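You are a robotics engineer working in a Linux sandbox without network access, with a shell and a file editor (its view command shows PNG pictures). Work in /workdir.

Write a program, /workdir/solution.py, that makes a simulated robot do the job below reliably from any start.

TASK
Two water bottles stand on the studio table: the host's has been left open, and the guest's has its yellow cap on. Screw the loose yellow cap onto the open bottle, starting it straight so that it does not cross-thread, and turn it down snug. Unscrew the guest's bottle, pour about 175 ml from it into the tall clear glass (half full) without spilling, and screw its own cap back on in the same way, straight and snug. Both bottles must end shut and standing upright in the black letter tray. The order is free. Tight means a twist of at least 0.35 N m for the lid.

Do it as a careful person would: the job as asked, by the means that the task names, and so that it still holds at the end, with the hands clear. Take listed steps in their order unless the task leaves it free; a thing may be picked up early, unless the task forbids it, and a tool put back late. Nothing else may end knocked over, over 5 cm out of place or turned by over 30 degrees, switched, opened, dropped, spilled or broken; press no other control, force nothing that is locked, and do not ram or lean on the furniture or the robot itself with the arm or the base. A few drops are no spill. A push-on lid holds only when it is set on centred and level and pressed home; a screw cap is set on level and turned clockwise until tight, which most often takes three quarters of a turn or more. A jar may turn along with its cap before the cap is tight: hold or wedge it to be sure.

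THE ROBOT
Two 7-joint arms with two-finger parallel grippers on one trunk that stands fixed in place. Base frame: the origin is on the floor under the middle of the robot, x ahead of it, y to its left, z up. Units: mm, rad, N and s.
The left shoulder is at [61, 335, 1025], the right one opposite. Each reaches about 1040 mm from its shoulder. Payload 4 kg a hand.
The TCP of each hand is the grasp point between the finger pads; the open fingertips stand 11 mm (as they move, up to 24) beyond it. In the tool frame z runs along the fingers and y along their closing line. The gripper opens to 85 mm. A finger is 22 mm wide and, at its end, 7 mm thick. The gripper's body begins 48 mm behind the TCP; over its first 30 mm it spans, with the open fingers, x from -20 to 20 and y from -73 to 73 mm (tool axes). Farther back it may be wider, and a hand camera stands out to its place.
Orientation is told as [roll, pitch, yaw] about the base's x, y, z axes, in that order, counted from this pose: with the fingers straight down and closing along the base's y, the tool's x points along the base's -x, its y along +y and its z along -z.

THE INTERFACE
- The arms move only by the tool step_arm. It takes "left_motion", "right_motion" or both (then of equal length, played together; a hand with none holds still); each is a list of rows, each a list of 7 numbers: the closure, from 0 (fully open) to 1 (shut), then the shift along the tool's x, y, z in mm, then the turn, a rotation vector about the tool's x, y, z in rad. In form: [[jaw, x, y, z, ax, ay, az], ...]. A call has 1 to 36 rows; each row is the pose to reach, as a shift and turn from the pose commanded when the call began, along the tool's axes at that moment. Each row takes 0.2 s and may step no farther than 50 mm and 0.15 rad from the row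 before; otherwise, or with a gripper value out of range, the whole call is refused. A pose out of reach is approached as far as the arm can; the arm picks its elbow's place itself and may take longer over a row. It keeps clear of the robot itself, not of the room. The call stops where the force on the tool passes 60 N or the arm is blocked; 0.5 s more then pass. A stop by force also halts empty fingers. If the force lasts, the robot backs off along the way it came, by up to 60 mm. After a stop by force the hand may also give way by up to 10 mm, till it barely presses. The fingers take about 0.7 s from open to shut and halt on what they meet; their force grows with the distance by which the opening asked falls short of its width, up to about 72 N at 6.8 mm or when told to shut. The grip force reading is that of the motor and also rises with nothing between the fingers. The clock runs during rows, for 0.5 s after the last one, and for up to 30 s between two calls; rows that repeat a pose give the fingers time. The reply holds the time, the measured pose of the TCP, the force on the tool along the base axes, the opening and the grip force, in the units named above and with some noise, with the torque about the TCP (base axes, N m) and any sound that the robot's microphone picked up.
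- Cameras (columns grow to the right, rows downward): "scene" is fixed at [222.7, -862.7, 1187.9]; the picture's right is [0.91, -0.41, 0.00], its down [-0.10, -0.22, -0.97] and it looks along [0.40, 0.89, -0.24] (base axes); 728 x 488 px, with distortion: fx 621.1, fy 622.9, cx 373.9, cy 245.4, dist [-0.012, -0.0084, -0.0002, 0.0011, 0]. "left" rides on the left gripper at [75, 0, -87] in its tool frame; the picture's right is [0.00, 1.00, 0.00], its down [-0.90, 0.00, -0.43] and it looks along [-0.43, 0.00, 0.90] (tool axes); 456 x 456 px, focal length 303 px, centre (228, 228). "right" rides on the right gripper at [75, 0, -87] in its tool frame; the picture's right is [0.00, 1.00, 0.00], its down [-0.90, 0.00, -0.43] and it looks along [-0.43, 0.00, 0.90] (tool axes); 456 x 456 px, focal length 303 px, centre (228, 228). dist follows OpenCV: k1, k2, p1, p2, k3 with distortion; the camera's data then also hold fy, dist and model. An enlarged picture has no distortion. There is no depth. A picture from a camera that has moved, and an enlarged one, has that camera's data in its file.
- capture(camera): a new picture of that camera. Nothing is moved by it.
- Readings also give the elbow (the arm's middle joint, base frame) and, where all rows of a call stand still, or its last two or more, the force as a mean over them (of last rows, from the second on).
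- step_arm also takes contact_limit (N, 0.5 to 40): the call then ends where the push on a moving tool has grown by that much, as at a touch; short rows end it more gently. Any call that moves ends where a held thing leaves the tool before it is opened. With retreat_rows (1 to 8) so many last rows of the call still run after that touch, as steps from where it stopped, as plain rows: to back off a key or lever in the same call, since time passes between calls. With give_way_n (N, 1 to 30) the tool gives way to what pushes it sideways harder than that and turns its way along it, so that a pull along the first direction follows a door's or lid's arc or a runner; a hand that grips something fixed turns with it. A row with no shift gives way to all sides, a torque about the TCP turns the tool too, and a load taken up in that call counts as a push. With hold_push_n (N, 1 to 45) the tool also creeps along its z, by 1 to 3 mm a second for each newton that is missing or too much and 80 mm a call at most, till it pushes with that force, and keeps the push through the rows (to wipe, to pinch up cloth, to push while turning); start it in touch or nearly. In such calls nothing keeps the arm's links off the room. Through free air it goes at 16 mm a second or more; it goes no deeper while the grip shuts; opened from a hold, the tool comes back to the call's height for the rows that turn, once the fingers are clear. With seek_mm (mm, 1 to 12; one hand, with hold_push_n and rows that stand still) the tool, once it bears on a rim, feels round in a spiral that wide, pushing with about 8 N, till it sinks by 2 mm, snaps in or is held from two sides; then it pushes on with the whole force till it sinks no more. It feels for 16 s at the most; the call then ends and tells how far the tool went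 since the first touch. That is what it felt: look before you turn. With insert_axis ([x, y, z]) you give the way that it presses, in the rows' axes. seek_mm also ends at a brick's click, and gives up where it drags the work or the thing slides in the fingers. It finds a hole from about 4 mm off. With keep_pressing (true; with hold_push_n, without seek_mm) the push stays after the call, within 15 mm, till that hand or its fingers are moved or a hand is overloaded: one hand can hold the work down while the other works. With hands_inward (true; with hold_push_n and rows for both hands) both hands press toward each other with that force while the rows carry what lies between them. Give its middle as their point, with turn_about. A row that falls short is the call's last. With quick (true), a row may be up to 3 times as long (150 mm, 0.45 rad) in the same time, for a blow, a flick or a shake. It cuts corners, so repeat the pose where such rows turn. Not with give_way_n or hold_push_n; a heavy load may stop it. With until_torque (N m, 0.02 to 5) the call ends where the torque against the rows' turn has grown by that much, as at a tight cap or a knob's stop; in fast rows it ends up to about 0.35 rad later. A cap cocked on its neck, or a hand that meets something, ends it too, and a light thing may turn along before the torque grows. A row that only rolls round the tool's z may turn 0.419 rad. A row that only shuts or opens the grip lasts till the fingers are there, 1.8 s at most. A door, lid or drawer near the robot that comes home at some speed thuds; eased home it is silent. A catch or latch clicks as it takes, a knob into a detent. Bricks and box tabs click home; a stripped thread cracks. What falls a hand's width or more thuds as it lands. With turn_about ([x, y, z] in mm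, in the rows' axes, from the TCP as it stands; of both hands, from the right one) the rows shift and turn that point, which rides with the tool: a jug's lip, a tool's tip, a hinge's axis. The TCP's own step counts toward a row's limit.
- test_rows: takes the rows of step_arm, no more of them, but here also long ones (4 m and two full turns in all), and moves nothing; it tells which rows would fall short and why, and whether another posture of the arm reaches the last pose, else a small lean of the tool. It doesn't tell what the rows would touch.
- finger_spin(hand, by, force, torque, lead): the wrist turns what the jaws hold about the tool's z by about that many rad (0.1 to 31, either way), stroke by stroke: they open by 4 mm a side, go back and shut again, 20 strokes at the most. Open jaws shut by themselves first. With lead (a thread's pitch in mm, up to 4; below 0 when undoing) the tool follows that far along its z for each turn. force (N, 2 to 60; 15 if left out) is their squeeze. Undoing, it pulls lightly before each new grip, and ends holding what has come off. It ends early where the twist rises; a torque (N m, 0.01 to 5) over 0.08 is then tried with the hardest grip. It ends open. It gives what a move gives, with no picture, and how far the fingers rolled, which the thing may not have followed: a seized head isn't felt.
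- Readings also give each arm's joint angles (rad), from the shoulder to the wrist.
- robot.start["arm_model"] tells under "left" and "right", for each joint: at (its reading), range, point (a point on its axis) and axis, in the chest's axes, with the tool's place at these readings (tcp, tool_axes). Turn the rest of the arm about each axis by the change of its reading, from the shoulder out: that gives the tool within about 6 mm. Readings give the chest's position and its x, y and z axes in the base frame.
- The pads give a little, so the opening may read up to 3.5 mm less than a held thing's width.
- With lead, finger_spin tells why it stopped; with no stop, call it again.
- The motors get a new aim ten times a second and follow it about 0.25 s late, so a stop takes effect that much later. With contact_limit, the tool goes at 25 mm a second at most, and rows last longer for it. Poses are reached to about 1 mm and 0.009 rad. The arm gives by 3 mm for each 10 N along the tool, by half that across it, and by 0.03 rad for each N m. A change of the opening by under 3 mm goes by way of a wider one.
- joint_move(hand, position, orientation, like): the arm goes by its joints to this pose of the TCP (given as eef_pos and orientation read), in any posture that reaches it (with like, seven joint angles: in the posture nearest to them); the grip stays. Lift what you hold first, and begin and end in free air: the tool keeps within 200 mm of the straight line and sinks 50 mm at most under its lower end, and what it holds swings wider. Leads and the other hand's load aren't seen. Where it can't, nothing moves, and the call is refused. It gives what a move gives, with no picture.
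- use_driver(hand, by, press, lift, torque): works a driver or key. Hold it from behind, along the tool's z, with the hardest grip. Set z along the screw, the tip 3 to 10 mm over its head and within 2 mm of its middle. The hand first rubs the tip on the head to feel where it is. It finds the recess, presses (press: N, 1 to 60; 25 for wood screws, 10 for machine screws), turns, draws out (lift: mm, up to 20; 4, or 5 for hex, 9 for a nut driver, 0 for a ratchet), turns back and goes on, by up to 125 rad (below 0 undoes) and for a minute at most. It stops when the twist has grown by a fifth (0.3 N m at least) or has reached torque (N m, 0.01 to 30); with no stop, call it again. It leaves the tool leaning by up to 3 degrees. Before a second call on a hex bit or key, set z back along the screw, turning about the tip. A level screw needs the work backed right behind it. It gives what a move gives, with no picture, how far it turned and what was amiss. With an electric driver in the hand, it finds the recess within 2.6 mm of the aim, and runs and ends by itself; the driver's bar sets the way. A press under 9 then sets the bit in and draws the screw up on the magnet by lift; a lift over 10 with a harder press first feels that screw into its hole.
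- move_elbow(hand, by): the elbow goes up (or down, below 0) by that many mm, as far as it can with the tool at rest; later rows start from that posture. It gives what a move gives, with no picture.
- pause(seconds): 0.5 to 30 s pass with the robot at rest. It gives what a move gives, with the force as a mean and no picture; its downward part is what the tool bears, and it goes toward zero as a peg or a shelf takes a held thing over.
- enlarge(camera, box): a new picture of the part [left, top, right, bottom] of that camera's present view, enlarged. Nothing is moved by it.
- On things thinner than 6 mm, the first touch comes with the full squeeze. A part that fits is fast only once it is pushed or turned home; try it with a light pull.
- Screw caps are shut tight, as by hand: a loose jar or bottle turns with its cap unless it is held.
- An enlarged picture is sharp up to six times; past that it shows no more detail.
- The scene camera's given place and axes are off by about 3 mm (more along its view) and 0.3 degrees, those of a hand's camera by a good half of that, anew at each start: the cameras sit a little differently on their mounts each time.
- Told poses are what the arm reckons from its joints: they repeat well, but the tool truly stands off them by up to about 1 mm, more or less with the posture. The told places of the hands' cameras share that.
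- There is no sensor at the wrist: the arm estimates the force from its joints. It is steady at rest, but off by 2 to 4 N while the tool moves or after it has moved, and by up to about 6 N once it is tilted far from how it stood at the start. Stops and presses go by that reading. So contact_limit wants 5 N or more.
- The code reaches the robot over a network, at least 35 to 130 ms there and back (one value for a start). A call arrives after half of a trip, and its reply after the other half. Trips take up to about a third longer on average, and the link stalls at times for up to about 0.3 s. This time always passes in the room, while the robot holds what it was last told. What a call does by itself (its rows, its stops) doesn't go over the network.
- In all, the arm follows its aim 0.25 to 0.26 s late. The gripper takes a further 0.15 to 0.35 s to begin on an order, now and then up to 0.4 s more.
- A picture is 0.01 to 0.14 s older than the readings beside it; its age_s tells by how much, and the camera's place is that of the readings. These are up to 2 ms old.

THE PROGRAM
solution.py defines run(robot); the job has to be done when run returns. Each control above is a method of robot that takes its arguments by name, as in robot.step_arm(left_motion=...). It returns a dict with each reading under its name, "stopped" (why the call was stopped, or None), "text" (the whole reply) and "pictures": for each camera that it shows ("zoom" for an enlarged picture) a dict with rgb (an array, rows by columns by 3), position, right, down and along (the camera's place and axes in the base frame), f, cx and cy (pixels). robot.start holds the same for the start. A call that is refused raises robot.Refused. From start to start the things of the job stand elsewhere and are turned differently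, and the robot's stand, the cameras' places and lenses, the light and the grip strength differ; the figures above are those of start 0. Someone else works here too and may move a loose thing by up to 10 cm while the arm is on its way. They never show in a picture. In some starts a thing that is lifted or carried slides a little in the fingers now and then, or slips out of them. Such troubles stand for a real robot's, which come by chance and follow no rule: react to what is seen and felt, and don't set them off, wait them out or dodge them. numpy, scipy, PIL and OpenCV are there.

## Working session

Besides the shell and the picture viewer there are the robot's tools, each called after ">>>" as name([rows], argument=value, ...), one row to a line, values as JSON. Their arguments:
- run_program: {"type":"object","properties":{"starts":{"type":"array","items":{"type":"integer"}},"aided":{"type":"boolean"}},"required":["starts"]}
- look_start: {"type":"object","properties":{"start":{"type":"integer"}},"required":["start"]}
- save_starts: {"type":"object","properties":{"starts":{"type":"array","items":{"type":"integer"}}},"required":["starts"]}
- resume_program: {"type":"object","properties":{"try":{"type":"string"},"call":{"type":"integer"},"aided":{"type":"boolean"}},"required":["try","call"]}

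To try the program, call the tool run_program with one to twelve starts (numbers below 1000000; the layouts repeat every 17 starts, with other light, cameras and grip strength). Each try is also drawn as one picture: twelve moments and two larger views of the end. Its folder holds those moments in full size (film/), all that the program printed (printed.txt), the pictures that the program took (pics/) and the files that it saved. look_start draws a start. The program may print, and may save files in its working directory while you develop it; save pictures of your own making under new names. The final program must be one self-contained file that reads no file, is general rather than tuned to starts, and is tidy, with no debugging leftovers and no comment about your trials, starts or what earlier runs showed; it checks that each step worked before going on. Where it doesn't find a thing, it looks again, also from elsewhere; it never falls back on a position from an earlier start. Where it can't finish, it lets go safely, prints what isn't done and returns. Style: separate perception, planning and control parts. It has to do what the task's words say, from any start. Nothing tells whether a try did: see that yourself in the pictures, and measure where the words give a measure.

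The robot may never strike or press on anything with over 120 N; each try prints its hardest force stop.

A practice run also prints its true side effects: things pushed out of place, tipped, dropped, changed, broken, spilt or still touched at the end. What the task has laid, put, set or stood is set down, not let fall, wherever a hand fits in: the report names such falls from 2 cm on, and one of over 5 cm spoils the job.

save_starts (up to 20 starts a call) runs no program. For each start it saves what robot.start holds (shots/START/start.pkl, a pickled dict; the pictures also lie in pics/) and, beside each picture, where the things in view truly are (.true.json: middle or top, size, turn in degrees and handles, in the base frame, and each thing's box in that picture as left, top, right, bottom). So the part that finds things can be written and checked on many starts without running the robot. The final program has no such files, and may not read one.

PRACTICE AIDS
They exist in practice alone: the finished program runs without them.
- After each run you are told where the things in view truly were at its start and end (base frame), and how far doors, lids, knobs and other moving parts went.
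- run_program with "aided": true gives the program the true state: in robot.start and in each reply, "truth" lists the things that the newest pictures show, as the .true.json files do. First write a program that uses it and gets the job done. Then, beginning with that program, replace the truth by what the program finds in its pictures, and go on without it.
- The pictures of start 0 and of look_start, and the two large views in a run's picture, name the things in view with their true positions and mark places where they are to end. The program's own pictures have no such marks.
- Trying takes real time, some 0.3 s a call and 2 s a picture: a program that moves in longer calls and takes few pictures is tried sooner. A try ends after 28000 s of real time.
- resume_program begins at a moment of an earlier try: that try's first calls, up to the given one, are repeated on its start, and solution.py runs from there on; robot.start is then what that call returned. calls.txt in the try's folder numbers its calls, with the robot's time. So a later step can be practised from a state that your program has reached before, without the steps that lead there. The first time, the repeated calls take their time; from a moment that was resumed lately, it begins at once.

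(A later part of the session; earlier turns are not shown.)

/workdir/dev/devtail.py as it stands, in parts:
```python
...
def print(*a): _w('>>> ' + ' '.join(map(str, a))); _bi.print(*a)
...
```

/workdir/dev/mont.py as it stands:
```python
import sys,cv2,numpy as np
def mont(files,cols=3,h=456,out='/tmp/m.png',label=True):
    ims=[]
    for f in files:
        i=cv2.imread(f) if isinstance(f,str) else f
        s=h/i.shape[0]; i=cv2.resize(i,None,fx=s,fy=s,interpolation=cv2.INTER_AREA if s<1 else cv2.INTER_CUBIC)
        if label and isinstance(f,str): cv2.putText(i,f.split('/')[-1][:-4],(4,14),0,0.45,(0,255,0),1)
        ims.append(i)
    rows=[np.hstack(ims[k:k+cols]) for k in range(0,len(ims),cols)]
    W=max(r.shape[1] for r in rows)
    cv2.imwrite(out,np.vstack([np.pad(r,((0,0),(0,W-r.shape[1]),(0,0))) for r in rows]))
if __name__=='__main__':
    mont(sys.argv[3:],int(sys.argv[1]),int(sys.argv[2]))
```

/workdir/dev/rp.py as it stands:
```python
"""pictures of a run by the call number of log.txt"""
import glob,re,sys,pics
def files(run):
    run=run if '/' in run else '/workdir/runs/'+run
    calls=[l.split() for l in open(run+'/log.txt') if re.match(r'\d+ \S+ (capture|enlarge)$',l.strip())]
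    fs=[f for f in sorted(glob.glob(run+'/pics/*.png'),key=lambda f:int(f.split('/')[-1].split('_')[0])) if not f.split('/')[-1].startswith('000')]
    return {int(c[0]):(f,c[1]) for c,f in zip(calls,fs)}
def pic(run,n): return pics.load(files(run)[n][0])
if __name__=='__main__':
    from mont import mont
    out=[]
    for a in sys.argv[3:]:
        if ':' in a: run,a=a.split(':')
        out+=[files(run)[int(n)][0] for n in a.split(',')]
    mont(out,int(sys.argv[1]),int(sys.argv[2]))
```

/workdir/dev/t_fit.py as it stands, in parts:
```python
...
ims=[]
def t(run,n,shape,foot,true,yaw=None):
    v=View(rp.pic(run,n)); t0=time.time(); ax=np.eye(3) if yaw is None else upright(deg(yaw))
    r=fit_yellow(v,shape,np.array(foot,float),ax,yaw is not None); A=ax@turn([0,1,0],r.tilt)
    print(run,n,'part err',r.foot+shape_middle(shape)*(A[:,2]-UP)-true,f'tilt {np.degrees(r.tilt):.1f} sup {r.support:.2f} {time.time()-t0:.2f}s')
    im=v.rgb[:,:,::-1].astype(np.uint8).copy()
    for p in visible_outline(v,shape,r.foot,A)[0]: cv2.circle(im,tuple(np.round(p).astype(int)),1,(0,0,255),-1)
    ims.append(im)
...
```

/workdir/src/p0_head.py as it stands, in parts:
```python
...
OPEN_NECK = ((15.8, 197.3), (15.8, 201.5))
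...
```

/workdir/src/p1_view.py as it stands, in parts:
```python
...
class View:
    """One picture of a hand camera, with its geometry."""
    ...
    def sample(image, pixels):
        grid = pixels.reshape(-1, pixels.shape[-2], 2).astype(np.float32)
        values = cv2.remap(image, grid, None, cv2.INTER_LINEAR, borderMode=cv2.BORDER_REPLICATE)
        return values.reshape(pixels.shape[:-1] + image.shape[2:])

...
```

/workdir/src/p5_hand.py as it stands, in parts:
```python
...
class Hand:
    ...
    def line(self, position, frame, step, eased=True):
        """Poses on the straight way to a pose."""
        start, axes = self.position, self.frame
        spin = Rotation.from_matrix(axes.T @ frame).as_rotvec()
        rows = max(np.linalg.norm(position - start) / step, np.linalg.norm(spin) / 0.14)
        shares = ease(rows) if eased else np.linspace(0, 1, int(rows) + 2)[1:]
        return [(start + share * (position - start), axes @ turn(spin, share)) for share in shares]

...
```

>>> run_program(starts=[1,3], aided=true)

```text
start 1: the program ran to its end; ended at 77 s after 48 calls; force stops 0; side effects: water is still touched; picture: runs/011_start1/film.png
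truly, at the start (base frame, mm): water bottle middle [633.0, -353.0, 856.0], turned 132.0 degrees; letter tray middle [570.0, -50.0, 782.0], turned 0.0 degrees; water bottle middle [510.0, 241.0, 856.0], turned 0.0 degrees; tall glass middle [585.0, 425.0, 825.0], turned 38.0 degrees; lid middle [510.0, 241.0, 960.0], turned 0.0 degrees; guest boom swivel middle [754.0, 121.0, 847.0], turned to -0.0 degrees (shut 0.0, open 40.0); guest fader middle [590.0, -685.0, 788.0], slid to 60.0 (shut 0.0, open 60.0)
truly, at the end (base frame, mm): water bottle middle [617.0, -143.0, 861.0], turned 142.0 degrees; letter tray middle [570.0, -50.0, 782.0], turned 0.0 degrees; water bottle middle [510.0, 241.0, 856.0], turned 0.0 degrees; tall glass middle [585.0, 425.0, 825.0], turned 38.0 degrees; host boom swivel middle [764.0, -237.0, 847.0], turned to -0.0 degrees (shut 0.0, open 40.0); index card middle [780.0, -50.0, 750.0], its own corners [[739.0, 11.0, 750.0], [745.0, -115.0, 750.0], [821.0, -111.0, 750.0], [815.0, 15.0, 750.0]], 100% lying open; lid middle [500.0, -320.0, 756.0], turned -90.0 degrees; binder clip middle [760.0, -340.0, 758.0], turned -70.0 degrees; guest boom swivel middle [754.0, 121.0, 847.0], turned to -0.0 degrees (shut 0.0, open 40.0); pen middle [830.0, -410.0, 755.0], turned -86.0 degrees; lid middle [510.0, 241.0, 960.0], turned 0.0 degrees; host boom arm middle [1016.0, -255.0, 939.0], turned to -0.0 degrees (shut 0.0, open 45.0); sticky notes middle [780.0, 235.0, 755.0], turned -84.0 degrees
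truly, parts that move: guest boom swivel turns from 0 (shut) to 40 (open) degrees: -0 at the start, -0 to -0 on the way, -0 at the end; guest fader slides from 0 (shut) to 60 (open) mm: 60 at the start, 60 to 60 on the way, 60 at the end; dial turns from 0 (shut) to 355 (open) degrees: 0 at the start, 0 to 0 on the way, 0 at the end; host boom swivel turns from 0 (shut) to 40 (open) degrees: -0 at the start, -0 to -0 on the way, -0 at the end; guest mute button slides from 0 (shut) to 2 (open) mm: -0 at the start, -0 to -0 on the way, -0 at the end; guest gain knob turns from 0 (shut) to 270 (open) degrees: 135 at the start, 135 to 135 on the way, 135 at the end; host gain knob turns from 0 (shut) to 270 (open) degrees: 135 at the start, 135 to 135 on the way, 135 at the end; host boom arm turns from 0 (shut) to 45 (open) degrees: -0 at the start, -0 to -0 on the way, -0 at the end
bot))
         ~~~~^^^^^^^^^^^^^
  File "solution.py", line 1393, in run
    job.shut(job.host)
    ~~~~~~~~^^^^^^^^^^
  File "solution.py", line 1254, in shut
    self.calibrate(bottle)
    ~~~~~~~~~~~~~~^^^^^^^^
  File "solution.py", line 1072, in calibrate
    raise Trouble(f"the neck of the {bottle.name} cannot be made out")
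<run_path>.Trouble: the neck of the host's bottle cannot be made out

start 3: the program ran to its end; ended at 57 s after 29 calls; force stops 0; side effects: water is still touched; picture: runs/011_start3/film.png
truly, at the start (base frame, mm): water bottle middle [584.0, -368.0, 856.0], turned 15.0 degrees; letter tray middle [570.0, -50.0, 782.0], turned 0.0 degrees; water bottle middle [657.0, 201.0, 856.0], turned 175.0 degrees; tall glass middle [452.0, 237.0, 825.0], turned -3.0 degrees; lid middle [657.0, 201.0, 960.0], turned 175.0 degrees; lid middle [500.0, -320.0, 756.0], turned -90.0 degrees; guest boom swivel middle [754.0, 121.0, 847.0], turned to -0.0 degrees (shut 0.0, open 40.0)
truly, at the end (base frame, mm): water bottle middle [584.0, -369.0, 857.0], turned 20.0 degrees; letter tray middle [570.0, -50.0, 782.0], turned 0.0 degrees; water bottle middle [657.0, 201.0, 856.0], turned 175.0 degrees; tall glass middle [452.0, 237.0, 825.0], turned -3.0 degrees; lid middle [500.0, -320.0, 756.0], turned -90.0 degrees; binder clip middle [760.0, -340.0, 758.0], turned -70.0 degrees; host boom swivel middle [764.0, -237.0, 847.0], turned to -0.0 degrees (shut 0.0, open 40.0); memory card middle [746.0, -502.0, 751.0], turned -98.0 degrees; memory card middle [741.0, -547.0, 751.0], turned -78.0 degrees; pen middle [830.0, -410.0, 755.0], turned -86.0 degrees; guest fader middle [590.0, -685.0, 788.0], slid to 60.0 (shut 0.0, open 60.0); guest mute button middle [622.0, -685.0, 783.0], slid to -0.0 (shut 0.0, open 2.0); guest gain knob middle [663.0, -685.0, 789.0], turned to 135.0 degrees (shut 0.0, open 270.0); recording console plug middle [833.0, -596.0, 755.0], turned -90.0 degrees; host fader middle [590.0, -735.0, 788.0], slid to 60.0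 (shut 0.0, open 60.0); host mute button middle [622.0, -735.0, 783.0], slid to -0.0 (shut 0.0, open 2.0)
truly, parts that move: guest boom swivel turns from 0 (shut) to 40 (open) degrees: -0 at the start, -0 to -0 on the way, -0 at the end; host boom swivel turns from 0 (shut) to 40 (open) degrees: -0 at the start, -0 to -0 on the way, -0 at the end; guest fader slides from 0 (shut) to 60 (open) mm: 60 at the start, 60 to 60 on the way, 60 at the end; guest mute button slides from 0 (shut) to 2 (open) mm: -0 at the start, -0 to -0 on the way, -0 at the end; guest gain knob turns from 0 (shut) to 270 (open) degrees: 135 at the start, 135 to 135 on the way, 135 at the end; host fader slides from 0 (shut) to 60 (open) mm: 60 at the start, 60 to 60 on the way, 60 at the end; host mute button slides from 0 (shut) to 2 (open) mm: -0 at the start, -0 to -0 on the way, -0 at the end
on.py", line 1166, in hold_in_tray
    self.put_in_tray(bottle)
    ~~~~~~~~~~~~~~~~^^^^^^^^
  File "solution.py", line 1133, in put_in_tray
    hand.check_load()
    ~~~~~~~~~~~~~~~^^
  File "solution.py", line 865, in check_load
    raise Trouble(f"the {load.thing.name} has moved out of sight in the {self.side} hand")
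<run_path>.Trouble: the host's bottle has moved out of sight in the left hand
```

```bash
cd /workdir; grep -v 'TRUE letter\|TRUE tall' runs/011_start1/log.txt | sed -n '20,200p' | cut -c1-200 | grep -v '^ *File\|^    [a-z~]'; echo; grep -v 'TRUE letter\|TRUE tall' runs/011_start3/log.txt | sed -n '25,200p' | cut -c1-200| grep -v '^ *File\|^    [a-z~]'
```

```text
12 survey/go step_arm L p[368.7 419.9 1190.2] F[0 -0 -1] Mz0.15 w85.2 g0 q[0.8 -0.6 0.5 1.9 0.5 1.2 -0.3] t20/27
13 survey/wide capture
14 survey/go step_arm R p[370.3 -419.9 1189.4] F[-1 0 0] Mz-0.11 w85.2 g0 q[0.8 -0.6 0.6 1.9 0.5 1.2 -0.3] t23/31
15 survey/wide capture
      locate_tray [572.5 -47.5 750.0] 0.0
      glass_candidates 0.36[628 -351] 0.34[585 429] 0.28[510 237]
16 survey/pick_glass/go step_arm L p[515.7 429.2 1119.9] F[0 1 -1] Mz0.05 w85.2 g0 q[1.2 -0.4 1.2 1.9 0.4 0.7 -0.2] t28/41
17 survey/pick_glass/measure_glass/close enlarge
      glass_candidates 0.65[587 427] 0.10[555 379] 0.09[563 479]
18 shut/hold_in_tray/rest/swing joint_move R p[319.6 -300.1 1290.1] F[-1 -0 1] Mz-0.13 w85.2 g0 q[-0.6 -0.3 0.0 1.5 -0.6 1.8 1.2] t34/49
19 shut/hold_in_tray/hold/release/set_jaw step_arm L p[515.2 429.4 1120.0] F[-0 1 -1] Mz0.02 w85.2 g0 q[1.2 -0.4 1.2 1.9 0.4 0.7 -0.2] t34/50
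      cheapest hold the bottle: -0.8726646259971648
20 shut/hold_in_tray/hold/home_in/swing joint_move L p[587.1 -296.9 1099.6] F[3 2 -0] Mz-0.64 w85.2 g0 q[0.9 0.7 -0.0 1.5 0.0 -0.4 -0.0] t38/54
      TRUE lid [500.0, -320.0, 756.0] tilt 0 yaw -90.0
21 shut/hold_in_tray/hold/home_in/spot/measure/close enlarge
      fit_yellow 2 [636.2 -356.1 747.4] d[0.7 -1.9 -2.6] tilt -0.0 sup 1.00
22 shut/hold_in_tray/hold/go step_arm L p[587.8 -298.2 890.3] F[2 2 -1] Mz-0.42 w85.2 g0 q[0.9 1.1 -0.0 1.6 0.0 -0.9 0.0] t41/58
23 shut/hold_in_tray/hold/close_on/measure/close enlarge
      fit_yellow 2 [635.6 -356.0 749.0] d[-0.6 0.1 -1.0] tilt -0.0 sup 1.00
24 shut/hold_in_tray/hold/close_on/creep/feel step_arm L p[636.1 -356.2 864.9] F[1 2 -1] Mz-0.34 w85.2 g0 q[0.9 1.2 -0.0 1.2 0.0 -0.7 -0.0] t45/63
25 shut/hold_in_tray/hold/close_on/take/set_jaw step_arm L p[635.6 -356.1 865.3] F[-0 3 1] Mz-0.37 w58.8 g59 q[0.9 1.2 -0.0 1.2 0.0 -0.7 -0.0] t47/67
      TRUE water bottle [633.0, -353.0, 857.0] tilt 0 yaw 132.0
26 shut/hold_in_tray/hold/close_on/take/pause pause L p[635.6 -356.1 865.3] F[-0 3 2] Mz-0.35 w58.8 g59 R p[319.4 -300.0 1290.1] F[-1 -0 1] Mz-0.06 w85.2 g0 t48/68
27 shut/hold_in_tray/hold/close_on/learn_load/sight_load/close enlarge
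      fit_yellow 2 [644.1 -366.1 748.9] d[8.9 -9.7 -1.1] tilt 2.3 sup 1.00
28 shut/hold_in_tray/put_in_tray/check_tray/wide capture
      locate_tray [572.5 -47.5 750.0] 0.0
      cheapest work on the bottle in the tray: (array([ 622.5, -147.5,  754. ]), np.float64(-0.6981317007977318))
      cheapest carry the bottle: [array([ 638.5 , -360.38,  785.  ]), array([ 588.5 , -240.38,  785.  ]), array([ 622.5, -147.5,  785. ])]
29 shut/hold_in_tray/put_in_tray/carry step_arm L p[635.9 -356.0 900.4] F[2 2 -7] Mz-0.49 w58.8 g58 q[0.9 1.1 -0.0 1.3 0.0 -0.6 -0.0] t51/76
      TRUE water bottle [633.0, -354.0, 892.0] tilt 0 yaw 132.0
30 shut/hold_in_tray/put_in_tray/check_load/sight_load/close enlarge
      TRUE water bottle [634.0, -354.0, 892.0] tilt 0 yaw 132.0
      fit_yellow 2 [643.2 -365.6 783.6] d[4.8 -5.5 -0.2] tilt 2.1 sup 0.99
31 shut/hold_in_tray/put_in_tray/carry step_arm L p[635.7 -356.4 901.6] F[2 2 -6] Mz-0.38 w58.8 g59 q[0.9 1.1 -0.0 1.3 0.0 -0.6 -0.0] t52/80
      TRUE water bottle [634.0, -354.0, 893.0] tilt 0 yaw 132.0
32 shut/hold_in_tray/put_in_tray/carry step_arm L p[618.2 -143.9 901.6] F[2 1 -6] Mz-0.46 w58.8 g59 q[0.7 1.0 0.0 1.9 -0.0 -1.1 -0.0] t56/86
      TRUE water bottle [615.0, -142.0, 893.0] tilt 0 yaw 142.0
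33 shut/hold_in_tray/put_in_tray/check_tray/wide capture
      locate_tray None
34 shut/hold_in_tray/put_in_tray/set_down/carry step_arm L p[618.4 -144.1 896.0] F[2 2 -6] Mz-0.56 w58.8 g59 q[0.7 1.0 0.0 1.9 -0.0 -1.1 -0.0] t58/92
      TRUE water bottle [616.0, -142.0, 887.0] tilt 0 yaw 142.0
35 old_in_tray/put_in_tray/set_down/check_load/sight_load/close enlarge
      fit_yellow 2 [628.8 -152.5 779.6] d[6.7 -4.7 0.1] tilt 2.4 sup 1.00
36 shut/hold_in_tray/put_in_tray/set_down/carry step_arm L p[619.2 -143.2 877.5] F[2 2 -5] Mz-0.53 w58.8 g58 q[0.7 1.0 0.0 1.9 -0.0 -1.1 -0.0] t59/96
      TRUE water bottle [616.0, -141.0, 869.0] tilt 0 yaw 142.0
37 shut/hold_in_tray/put_in_tray/set_down/feel step_arm L p[619.4 -144.1 869.4] F[1 2 -3] Mz-0.38 w58.8 g59 q[0.7 1.0 0.0 1.9 -0.0 -1.1 -0.0] t62/100 STOP stopped in row 11 (left hand): the force on t
      TRUE water bottle [616.0, -142.0, 860.0] tilt 0 yaw 142.0
38 shut/hold_in_tray/regrip/release/set_jaw step_arm L p[619.4 -144.2 869.7] F[2 2 -2] Mz-0.54 w76.8 g0 q[0.7 1.0 0.0 1.9 -0.0 -1.1 -0.0] t63/102
39 shut/hold_in_tray/regrip/pause pause L p[619.4 -144.1 869.4] F[2 4 -2] Mz-0.72 w76.8 g0 R p[319.7 -300.0 1290.1] F[0 -0 2] Mz-0.12 w85.2 g0 t64/104
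40 shut/hold_in_tray/regrip/close_on/measure/close enlarge
      fit_yellow 2 [619.4 -144.4 752.8] d[-3.7 3.4 -1.2] tilt -0.0 sup 0.94
41 shut/hold_in_tray/regrip/close_on/creep/feel step_arm L p[619.4 -144.1 869.5] F[2 3 -2] Mz-0.68 w76.8 g0 q[0.7 1.0 0.0 1.9 -0.0 -1.1 -0.0] t66/106
42 shut/hold_in_tray/regrip/close_on/take/set_jaw step_arm L p[618.4 -144.2 869.9] F[1 3 1] Mz-0.47 w58.4 g60 q[0.7 1.0 0.0 1.9 -0.0 -1.1 -0.0] t67/109
      TRUE water bottle [617.0, -143.0, 861.0] tilt 0 yaw 142.0
43 shut/hold_in_tray/regrip/close_on/take/pause pause L p[618.4 -144.2 869.9] F[1 3 1] Mz-0.47 w58.4 g60 R p[319.6 -299.9 1290.1] F[0 -0 2] Mz-0.11 w85.2 g0 t68/111
44 hut/hold_in_tray/regrip/close_on/learn_load/sight_load/close enlarge
      fit_yellow 2 [629.0 -153.1 752.4] d[10.3 -7.9 -1.6] tilt 1.9 sup 0.99
45 shut/calibrate/swing joint_move R p[619.5 -144.1 1052.8] F[-0 -0 0] Mz-0.10 w85.2 g0 q[0.3 0.7 -0.0 0.8 0.0 1.6 1.4] t72/118
46 shut/calibrate/measure/close enlarge
      fit_yellow 2 [617.5 -143.3 754.0] d[-1.9 1.1 -0.0] tilt -0.0 sup 0.76
47 shut/calibrate step_arm R p[619.3 -143.6 1052.9] F[-0 -0 -1] Mz-0.09 w85.2 g0 q[0.5 0.7 0.5 0.8 -0.3 1.7 -1.2] t77/127
48 shut/calibrate/measure/close enlarge
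      fit_yellow 2 [616.0 -138.2 740.3] d[-3.4 6.1 -13.7] tilt 0.0 sup 0.96
Traceback (most recent call last):
<run_path>.Trouble: the neck of the host's bottle cannot be made out

END wall 129

15 survey/pick_glass/go step_arm L p[382.5 233.9 1120.4] F[-1 2 3] Mz-0.38 w85.2 g0 q[0.7 -0.4 0.1 2.1 0.5 0.9 -0.9] t33/46
16 survey/pick_glass/measure_glass/close enlarge
      glass_candidates 0.56[451 238] 0.08[493 195] 0.08[436 184]
17 shut/hold_in_tray/rest/swing joint_move R p[320.3 -300.4 1289.8] F[-1 -1 -1] Mz0.08 w85.2 g0 q[-0.6 -0.3 0.0 1.5 -0.6 1.8 1.2] t39/53
18 shut/hold_in_tray/hold/release/set_jaw step_arm L p[382.3 234.1 1120.6] F[2 4 2] Mz-0.39 w85.2 g0 q[0.7 -0.4 0.1 2.1 0.5 0.9 -0.9] t39/55
      cheapest hold the bottle: -0.9599310885968813
19 shut/hold_in_tray/hold/home_in/swing joint_move L p[544.7 -308.2 1100.2] F[-1 2 2] Mz0.10 w85.2 g0 q[0.9 0.6 -0.0 1.6 0.1 -0.5 -0.1] t44/59
20 shut/hold_in_tray/hold/home_in/spot/measure/close enlarge
      fit_yellow 2 [583.8 -368.3 749.5] d[-3.6 1.4 -0.5] tilt -0.0 sup 1.00
21 shut/hold_in_tray/hold/go step_arm L p[541.0 -307.1 889.6] F[-2 0 3] Mz0.17 w85.2 g0 q[0.9 1.0 0.0 1.7 0.1 -0.9 -0.0] t46/64
22 shut/hold_in_tray/hold/close_on/measure/close enlarge
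      fit_yellow 2 [584.3 -368.5 751.2] d[0.4 -0.2 1.2] tilt 0.0 sup 1.00
23 shut/hold_in_tray/hold/close_on/creep/feel step_arm L p[584.0 -368.5 865.4] F[-1 -1 2] Mz0.15 w85.2 g0 q[0.9 1.2 0.0 1.3 0.1 -0.7 -0.1] t50/69
24 shut/hold_in_tray/hold/close_on/take/set_jaw step_arm L p[583.7 -368.3 865.7] F[-2 -0 2] Mz0.21 w57.6 g59 q[0.9 1.2 0.0 1.3 0.1 -0.7 -0.1] t53/73
      TRUE water bottle [584.0, -369.0, 857.0] tilt 0 yaw 15.0
25 shut/hold_in_tray/hold/close_on/take/pause pause L p[583.7 -368.3 865.7] F[-2 -0 1] Mz0.20 w57.6 g58 R p[319.9 -300.0 1289.8] F[1 1 -2] Mz-0.01 w85.2 g0 t54/74
26 shut/hold_in_tray/hold/close_on/learn_load/sight_load/close enlarge
      fit_yellow 2 [582.6 -366.4 750.4] d[-1.3 2.4 0.4] tilt -2.2 sup 0.80
27 shut/hold_in_tray/put_in_tray/check_tray/wide capture
      locate_tray [570.0 -47.5 750.0] 0.0
      cheapest work on the bottle in the tray: (array([ 620., -150.,  754.]), np.float64(-0.6981317007977318))
      cheapest carry the bottle: [array([ 586.76, -372.85,  785.  ]), array([ 600.  , -252.85,  785.  ]), array([ 620., -150.,  785.])]
28 shut/hold_in_tray/put_in_tray/carry step_arm L p[583.7 -368.1 899.3] F[-2 -0 2] Mz0.25 w56.0 g35 q[0.9 1.1 0.0 1.4 0.1 -0.7 -0.1] t57/83
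29 shut/hold_in_tray/put_in_tray/check_load/sight_load/close enlarge
      fit_yellow 2 [587.0 -372.4 783.8] d[0.0 0.0 0.0] tilt 0.0 sup 0.00
Traceback (most recent call last):
<run_path>.Trouble: the host's bottle has moved out of sight in the left hand

END wall 85
```

```bash
cd /workdir/dev; cat t_fit.py; python3 rp.py 4 380 011_start1:23,27,40,44,46,48 011_start3:26,29
```

```text
import rp,time,build; exec(build.source('p4'))
from mont import mont
np.set_printoptions(precision=1,suppress=True,linewidth=190)
ims=[]
def t(run,n,shape,foot,true,yaw=None):
    v=View(rp.pic(run,n)); t0=time.time(); ax=np.eye(3) if yaw is None else upright(deg(yaw))
    r=fit_yellow(v,shape,np.array(foot,float),ax,yaw is not None); A=ax@turn([0,1,0],r.tilt)
    print(run,n,'part err',r.foot+shape_middle(shape)*(A[:,2]-UP)-true,f'tilt {np.degrees(r.tilt):.1f} sup {r.support:.2f} {time.time()-t0:.2f}s')
    im=v.rgb[:,:,::-1].astype(np.uint8).copy()
    for p in visible_outline(v,shape,r.foot,A)[0]: cv2.circle(im,tuple(np.round(p).astype(int)),1,(0,0,255),-1)
    ims.append(im)
if __name__=='__main__':
    H=[633,-353,750]
    for n,f in ((11,[634,-352,750]),(16,[637,-354,750]),(36,[639,-348,750]),(38,[636,-355,750])): t('010_start1',n,OPEN_NECK,f,H)
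    t('010_start1',5,OPEN_NECK,[510,239,750],[510,241,750]);t('010_start1',7,SHUT_NECK,[507,236,750],[510,241,750]);t('010_start1',8,CAP,[503,-312,750],[500,-320,750])
    H=[584,-368,750]
    t('010_start3',22,OPEN_NECK,[585,-370,750],H); t('010_start3',26,OPEN_NECK,[584,-368,750],H,-55); t('010_start3',29,OPEN_NECK,[587,-373,784],[584,-368,784.5],-55)
    t('010_start3',34,OPEN_NECK,[616,-146,778],[615,-146,774.5],-40); t('010_start3',39,OPEN_NECK,[597,-131,754],[601,-135,754])
    mont([ims[i] for i in (0,2,7,8,10,11)],6,330)
```

View /tmp/m.png

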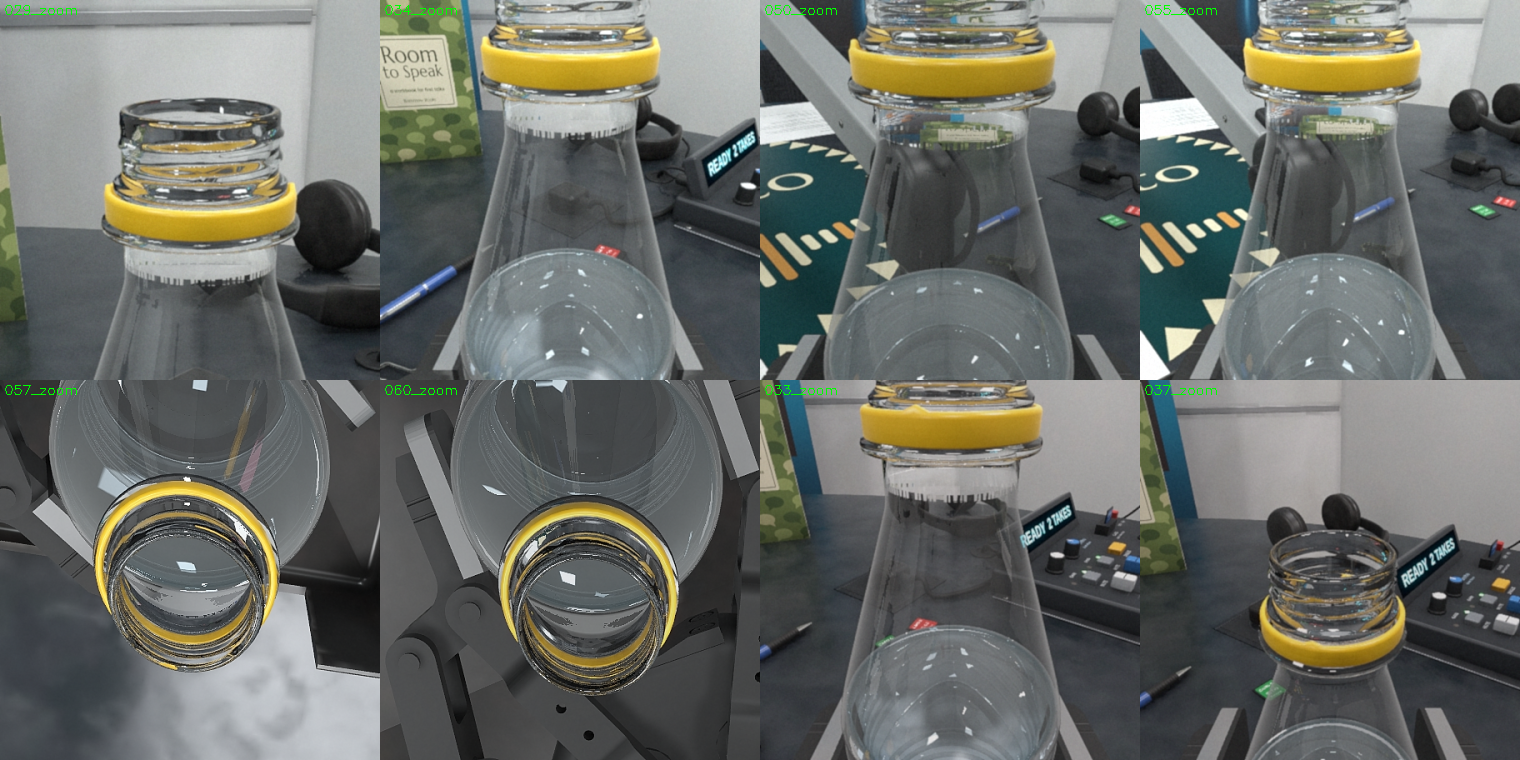

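```bash
cd /workdir/dev; cat > t_a.py <<'EOF'
from t_fit import *
for run,n in (('011_start1',27),('011_start1',40),('011_start1',44),('011_start3',26)):
    v=View(rp.pic(run,n)); m=v.yellow_mask; 
    k,lab,st,_=cv2.connectedComponentsWithStats(m.astype(np.uint8)); i=1+st[1:,4].argmax()
    print(n,v.eye,v.f,v.centre,v.size,st[i], v.axes[2])
t('011_start1',27,OPEN_NECK,[635.6,-356,750],[633,-353,750],-50)
t('011_start1',27,OPEN_NECK,[635.6,-356,750],[633,-353,750])
t('011_start1',40,OPEN_NECK,[619,-144,754],[616,-142,754],-40)
t('011_start1',40,OPEN_NECK,[619,-144,754],[616,-142,754])
t('011_start1',44,OPEN_NECK,[619,-144,754],[617,-143,754],-40)
t('011_start1',44,OPEN_NECK,[619,-144,754],[617,-143,754])
t('011_start1',46,OPEN_NECK,[619,-144,754],[617,-143,754])
t('011_start1',48,OPEN_NECK,[619,-144,754],[617,-143,754])
mont([ims[i] for i in (0,3,4,6,7)],3,500)
EOF
python3 t_a.py
```

```text
27 [ 591.7 -302.3  957. ] 423.9 [224.7 318.4] [456 456] [    0     0   120   195 12068] [ 0.5 -0.6 -0.6]
40 [565.9 -99.2 960.6] 457.6 [226.  343.8] [456 456] [  105    45   251    73 11685] [ 0.6 -0.5 -0.6]
44 [565.2 -99.  960.7] 434.6 [224.6 326.4] [456 456] [ 123   45  215   67 9314] [ 0.6 -0.5 -0.6]
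26 [ 543.5 -310.4  956.7] 429.2 [228.9 322.4] [456 456] [  119     3   221    81 11924] [ 0.5 -0.7 -0.6]
011_start1 27 part err [ 6.  -7.  -1.4] tilt 2.1 sup 1.00 0.10s
011_start1 27 part err [ 6.  -6.9 -1.8] tilt -0.0 sup 0.95 0.08s
011_start1 40 part err [ 3.4 -2.3 -0.9] tilt 1.6 sup 0.97 0.08s
011_start1 40 part err [ 3.5 -2.4 -1.2] tilt -0.0 sup 0.94 0.08s
011_start1 44 part err [ 6.8 -5.8 -1.7] tilt 2.1 sup 0.99 0.09s
011_start1 44 part err [ 6.8 -5.7 -2.2] tilt -0.0 sup 0.95 0.08s
011_start1 46 part err [ 0.5 -0.3 -0.1] tilt -0.0 sup 0.76 0.08s
011_start1 48 part err [ -1.    4.8 -13.7] tilt 0.0 sup 0.96 0.09s
```

View /tmp/m.png

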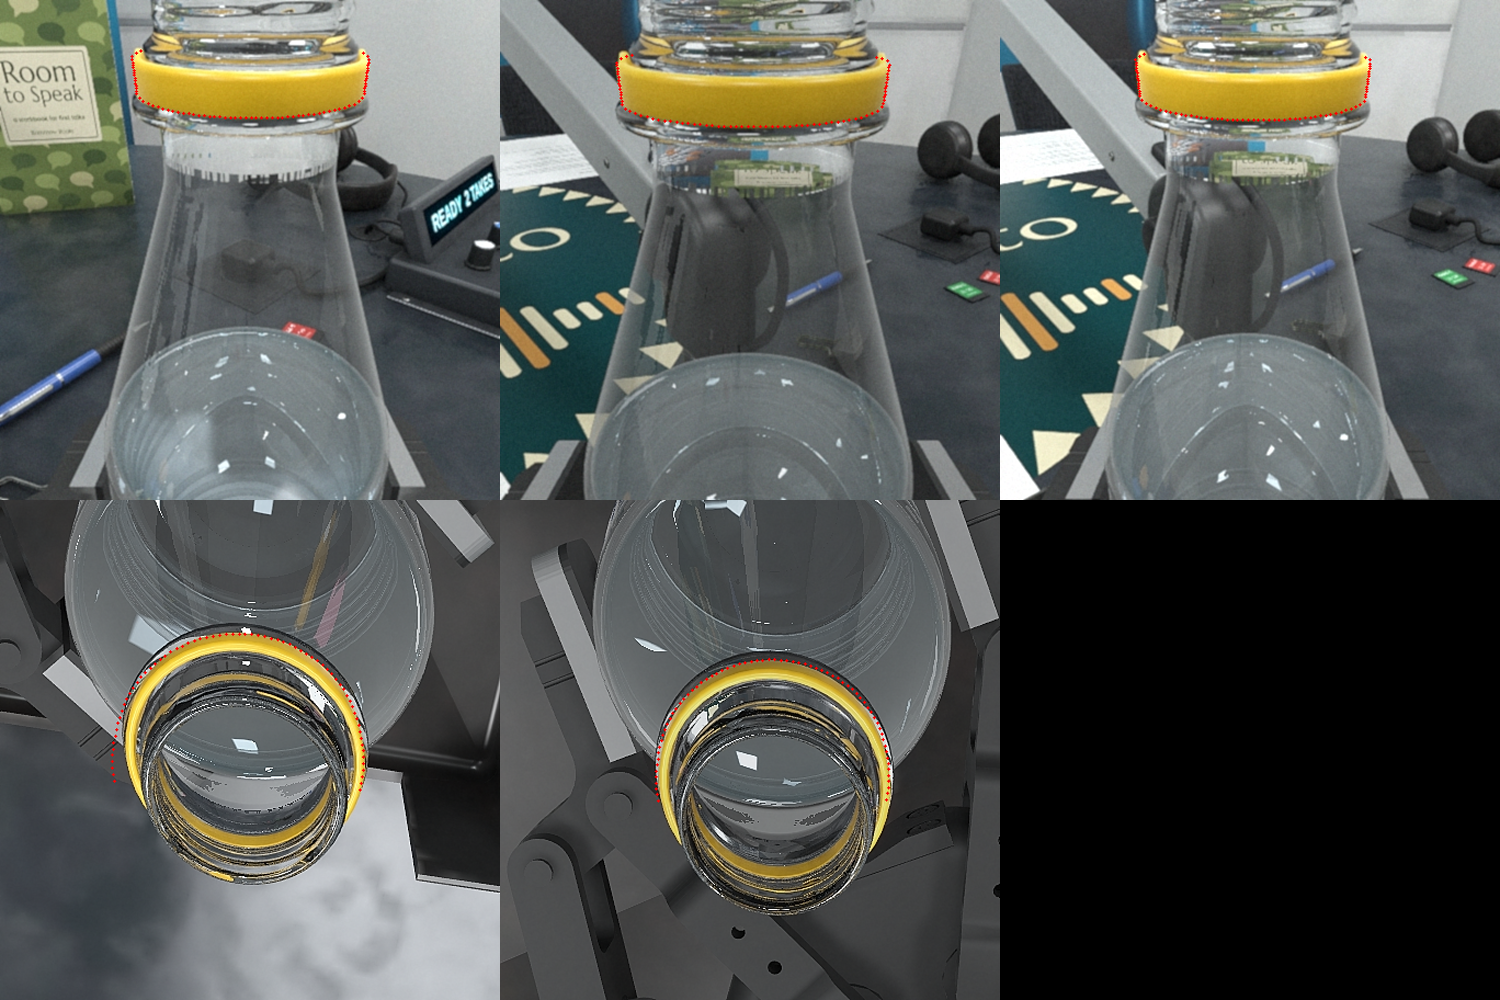

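```bash
cd /workdir/dev; grep -h "TRUE water" ../runs/010_start3/log.txt | head -20; cat > t_a.py <<'EOF'
from t_fit import *
out=[]
for run,n in (('011_start1',35),('011_start1',40),('011_start1',44)):
    v=View(rp.pic(run,n)); g=np.stack(np.meshgrid(np.linspace(-.55,.55,600),np.linspace(-.75,.35,600)),-1)
    im=v.sample(v.rgb,v.centre+v.f*g)[:,:,::-1].astype(np.uint8).copy()
    for k in range(0,600,50): cv2.line(im,(k,0),(k,600),(0,255,0),1)
    out.append(im)
mont(out,3,600)
EOF
python3 t_a.py; cat ../runs/011_start1/pics/050_zoom.json ../runs/011_start1/pics/055_zoom.json
```

```text
      TRUE water bottle [584.0, -368.0, 856.0] tilt 0 yaw 15.0
      TRUE water bottle [657.0, 201.0, 856.0] tilt 0 yaw 175.0
      TRUE water bottle [584.0, -368.0, 857.0] tilt 0 yaw 16.0
      TRUE water bottle [584.0, -368.0, 891.0] tilt 0 yaw 16.0
      TRUE water bottle [584.0, -369.0, 892.0] tilt 0 yaw 16.0
      TRUE water bottle [615.0, -145.0, 888.0] tilt 2 yaw 35.0
      TRUE water bottle [615.0, -146.0, 881.0] tilt 2 yaw 35.0
      TRUE water bottle [596.0, -130.0, 868.0] tilt 3 yaw 35.0
      TRUE water bottle [596.0, -131.0, 862.0] tilt 3 yaw 35.0
      TRUE water bottle [601.0, -135.0, 860.0] tilt 0 yaw 35.0
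{"position": [565.9, -99.2, 960.6], "right": [-0.6386, -0.7695, 0.0028], "down": [-0.4701, 0.3873, -0.7931], "along": [0.6092, -0.5078, -0.6091], "f": 457.6, "cx": 226.5, "cy": 344.3, "age_s": 0.051}{"position": [565.2, -99.0, 960.7], "right": [-0.6386, -0.7695, 0.0051], "down": [-0.4693, 0.3842, -0.7951], "along": [0.6099, -0.5101, -0.6065], "f": 434.6, "cx": 225.1, "cy": 326.9, "age_s": 0.021}
```

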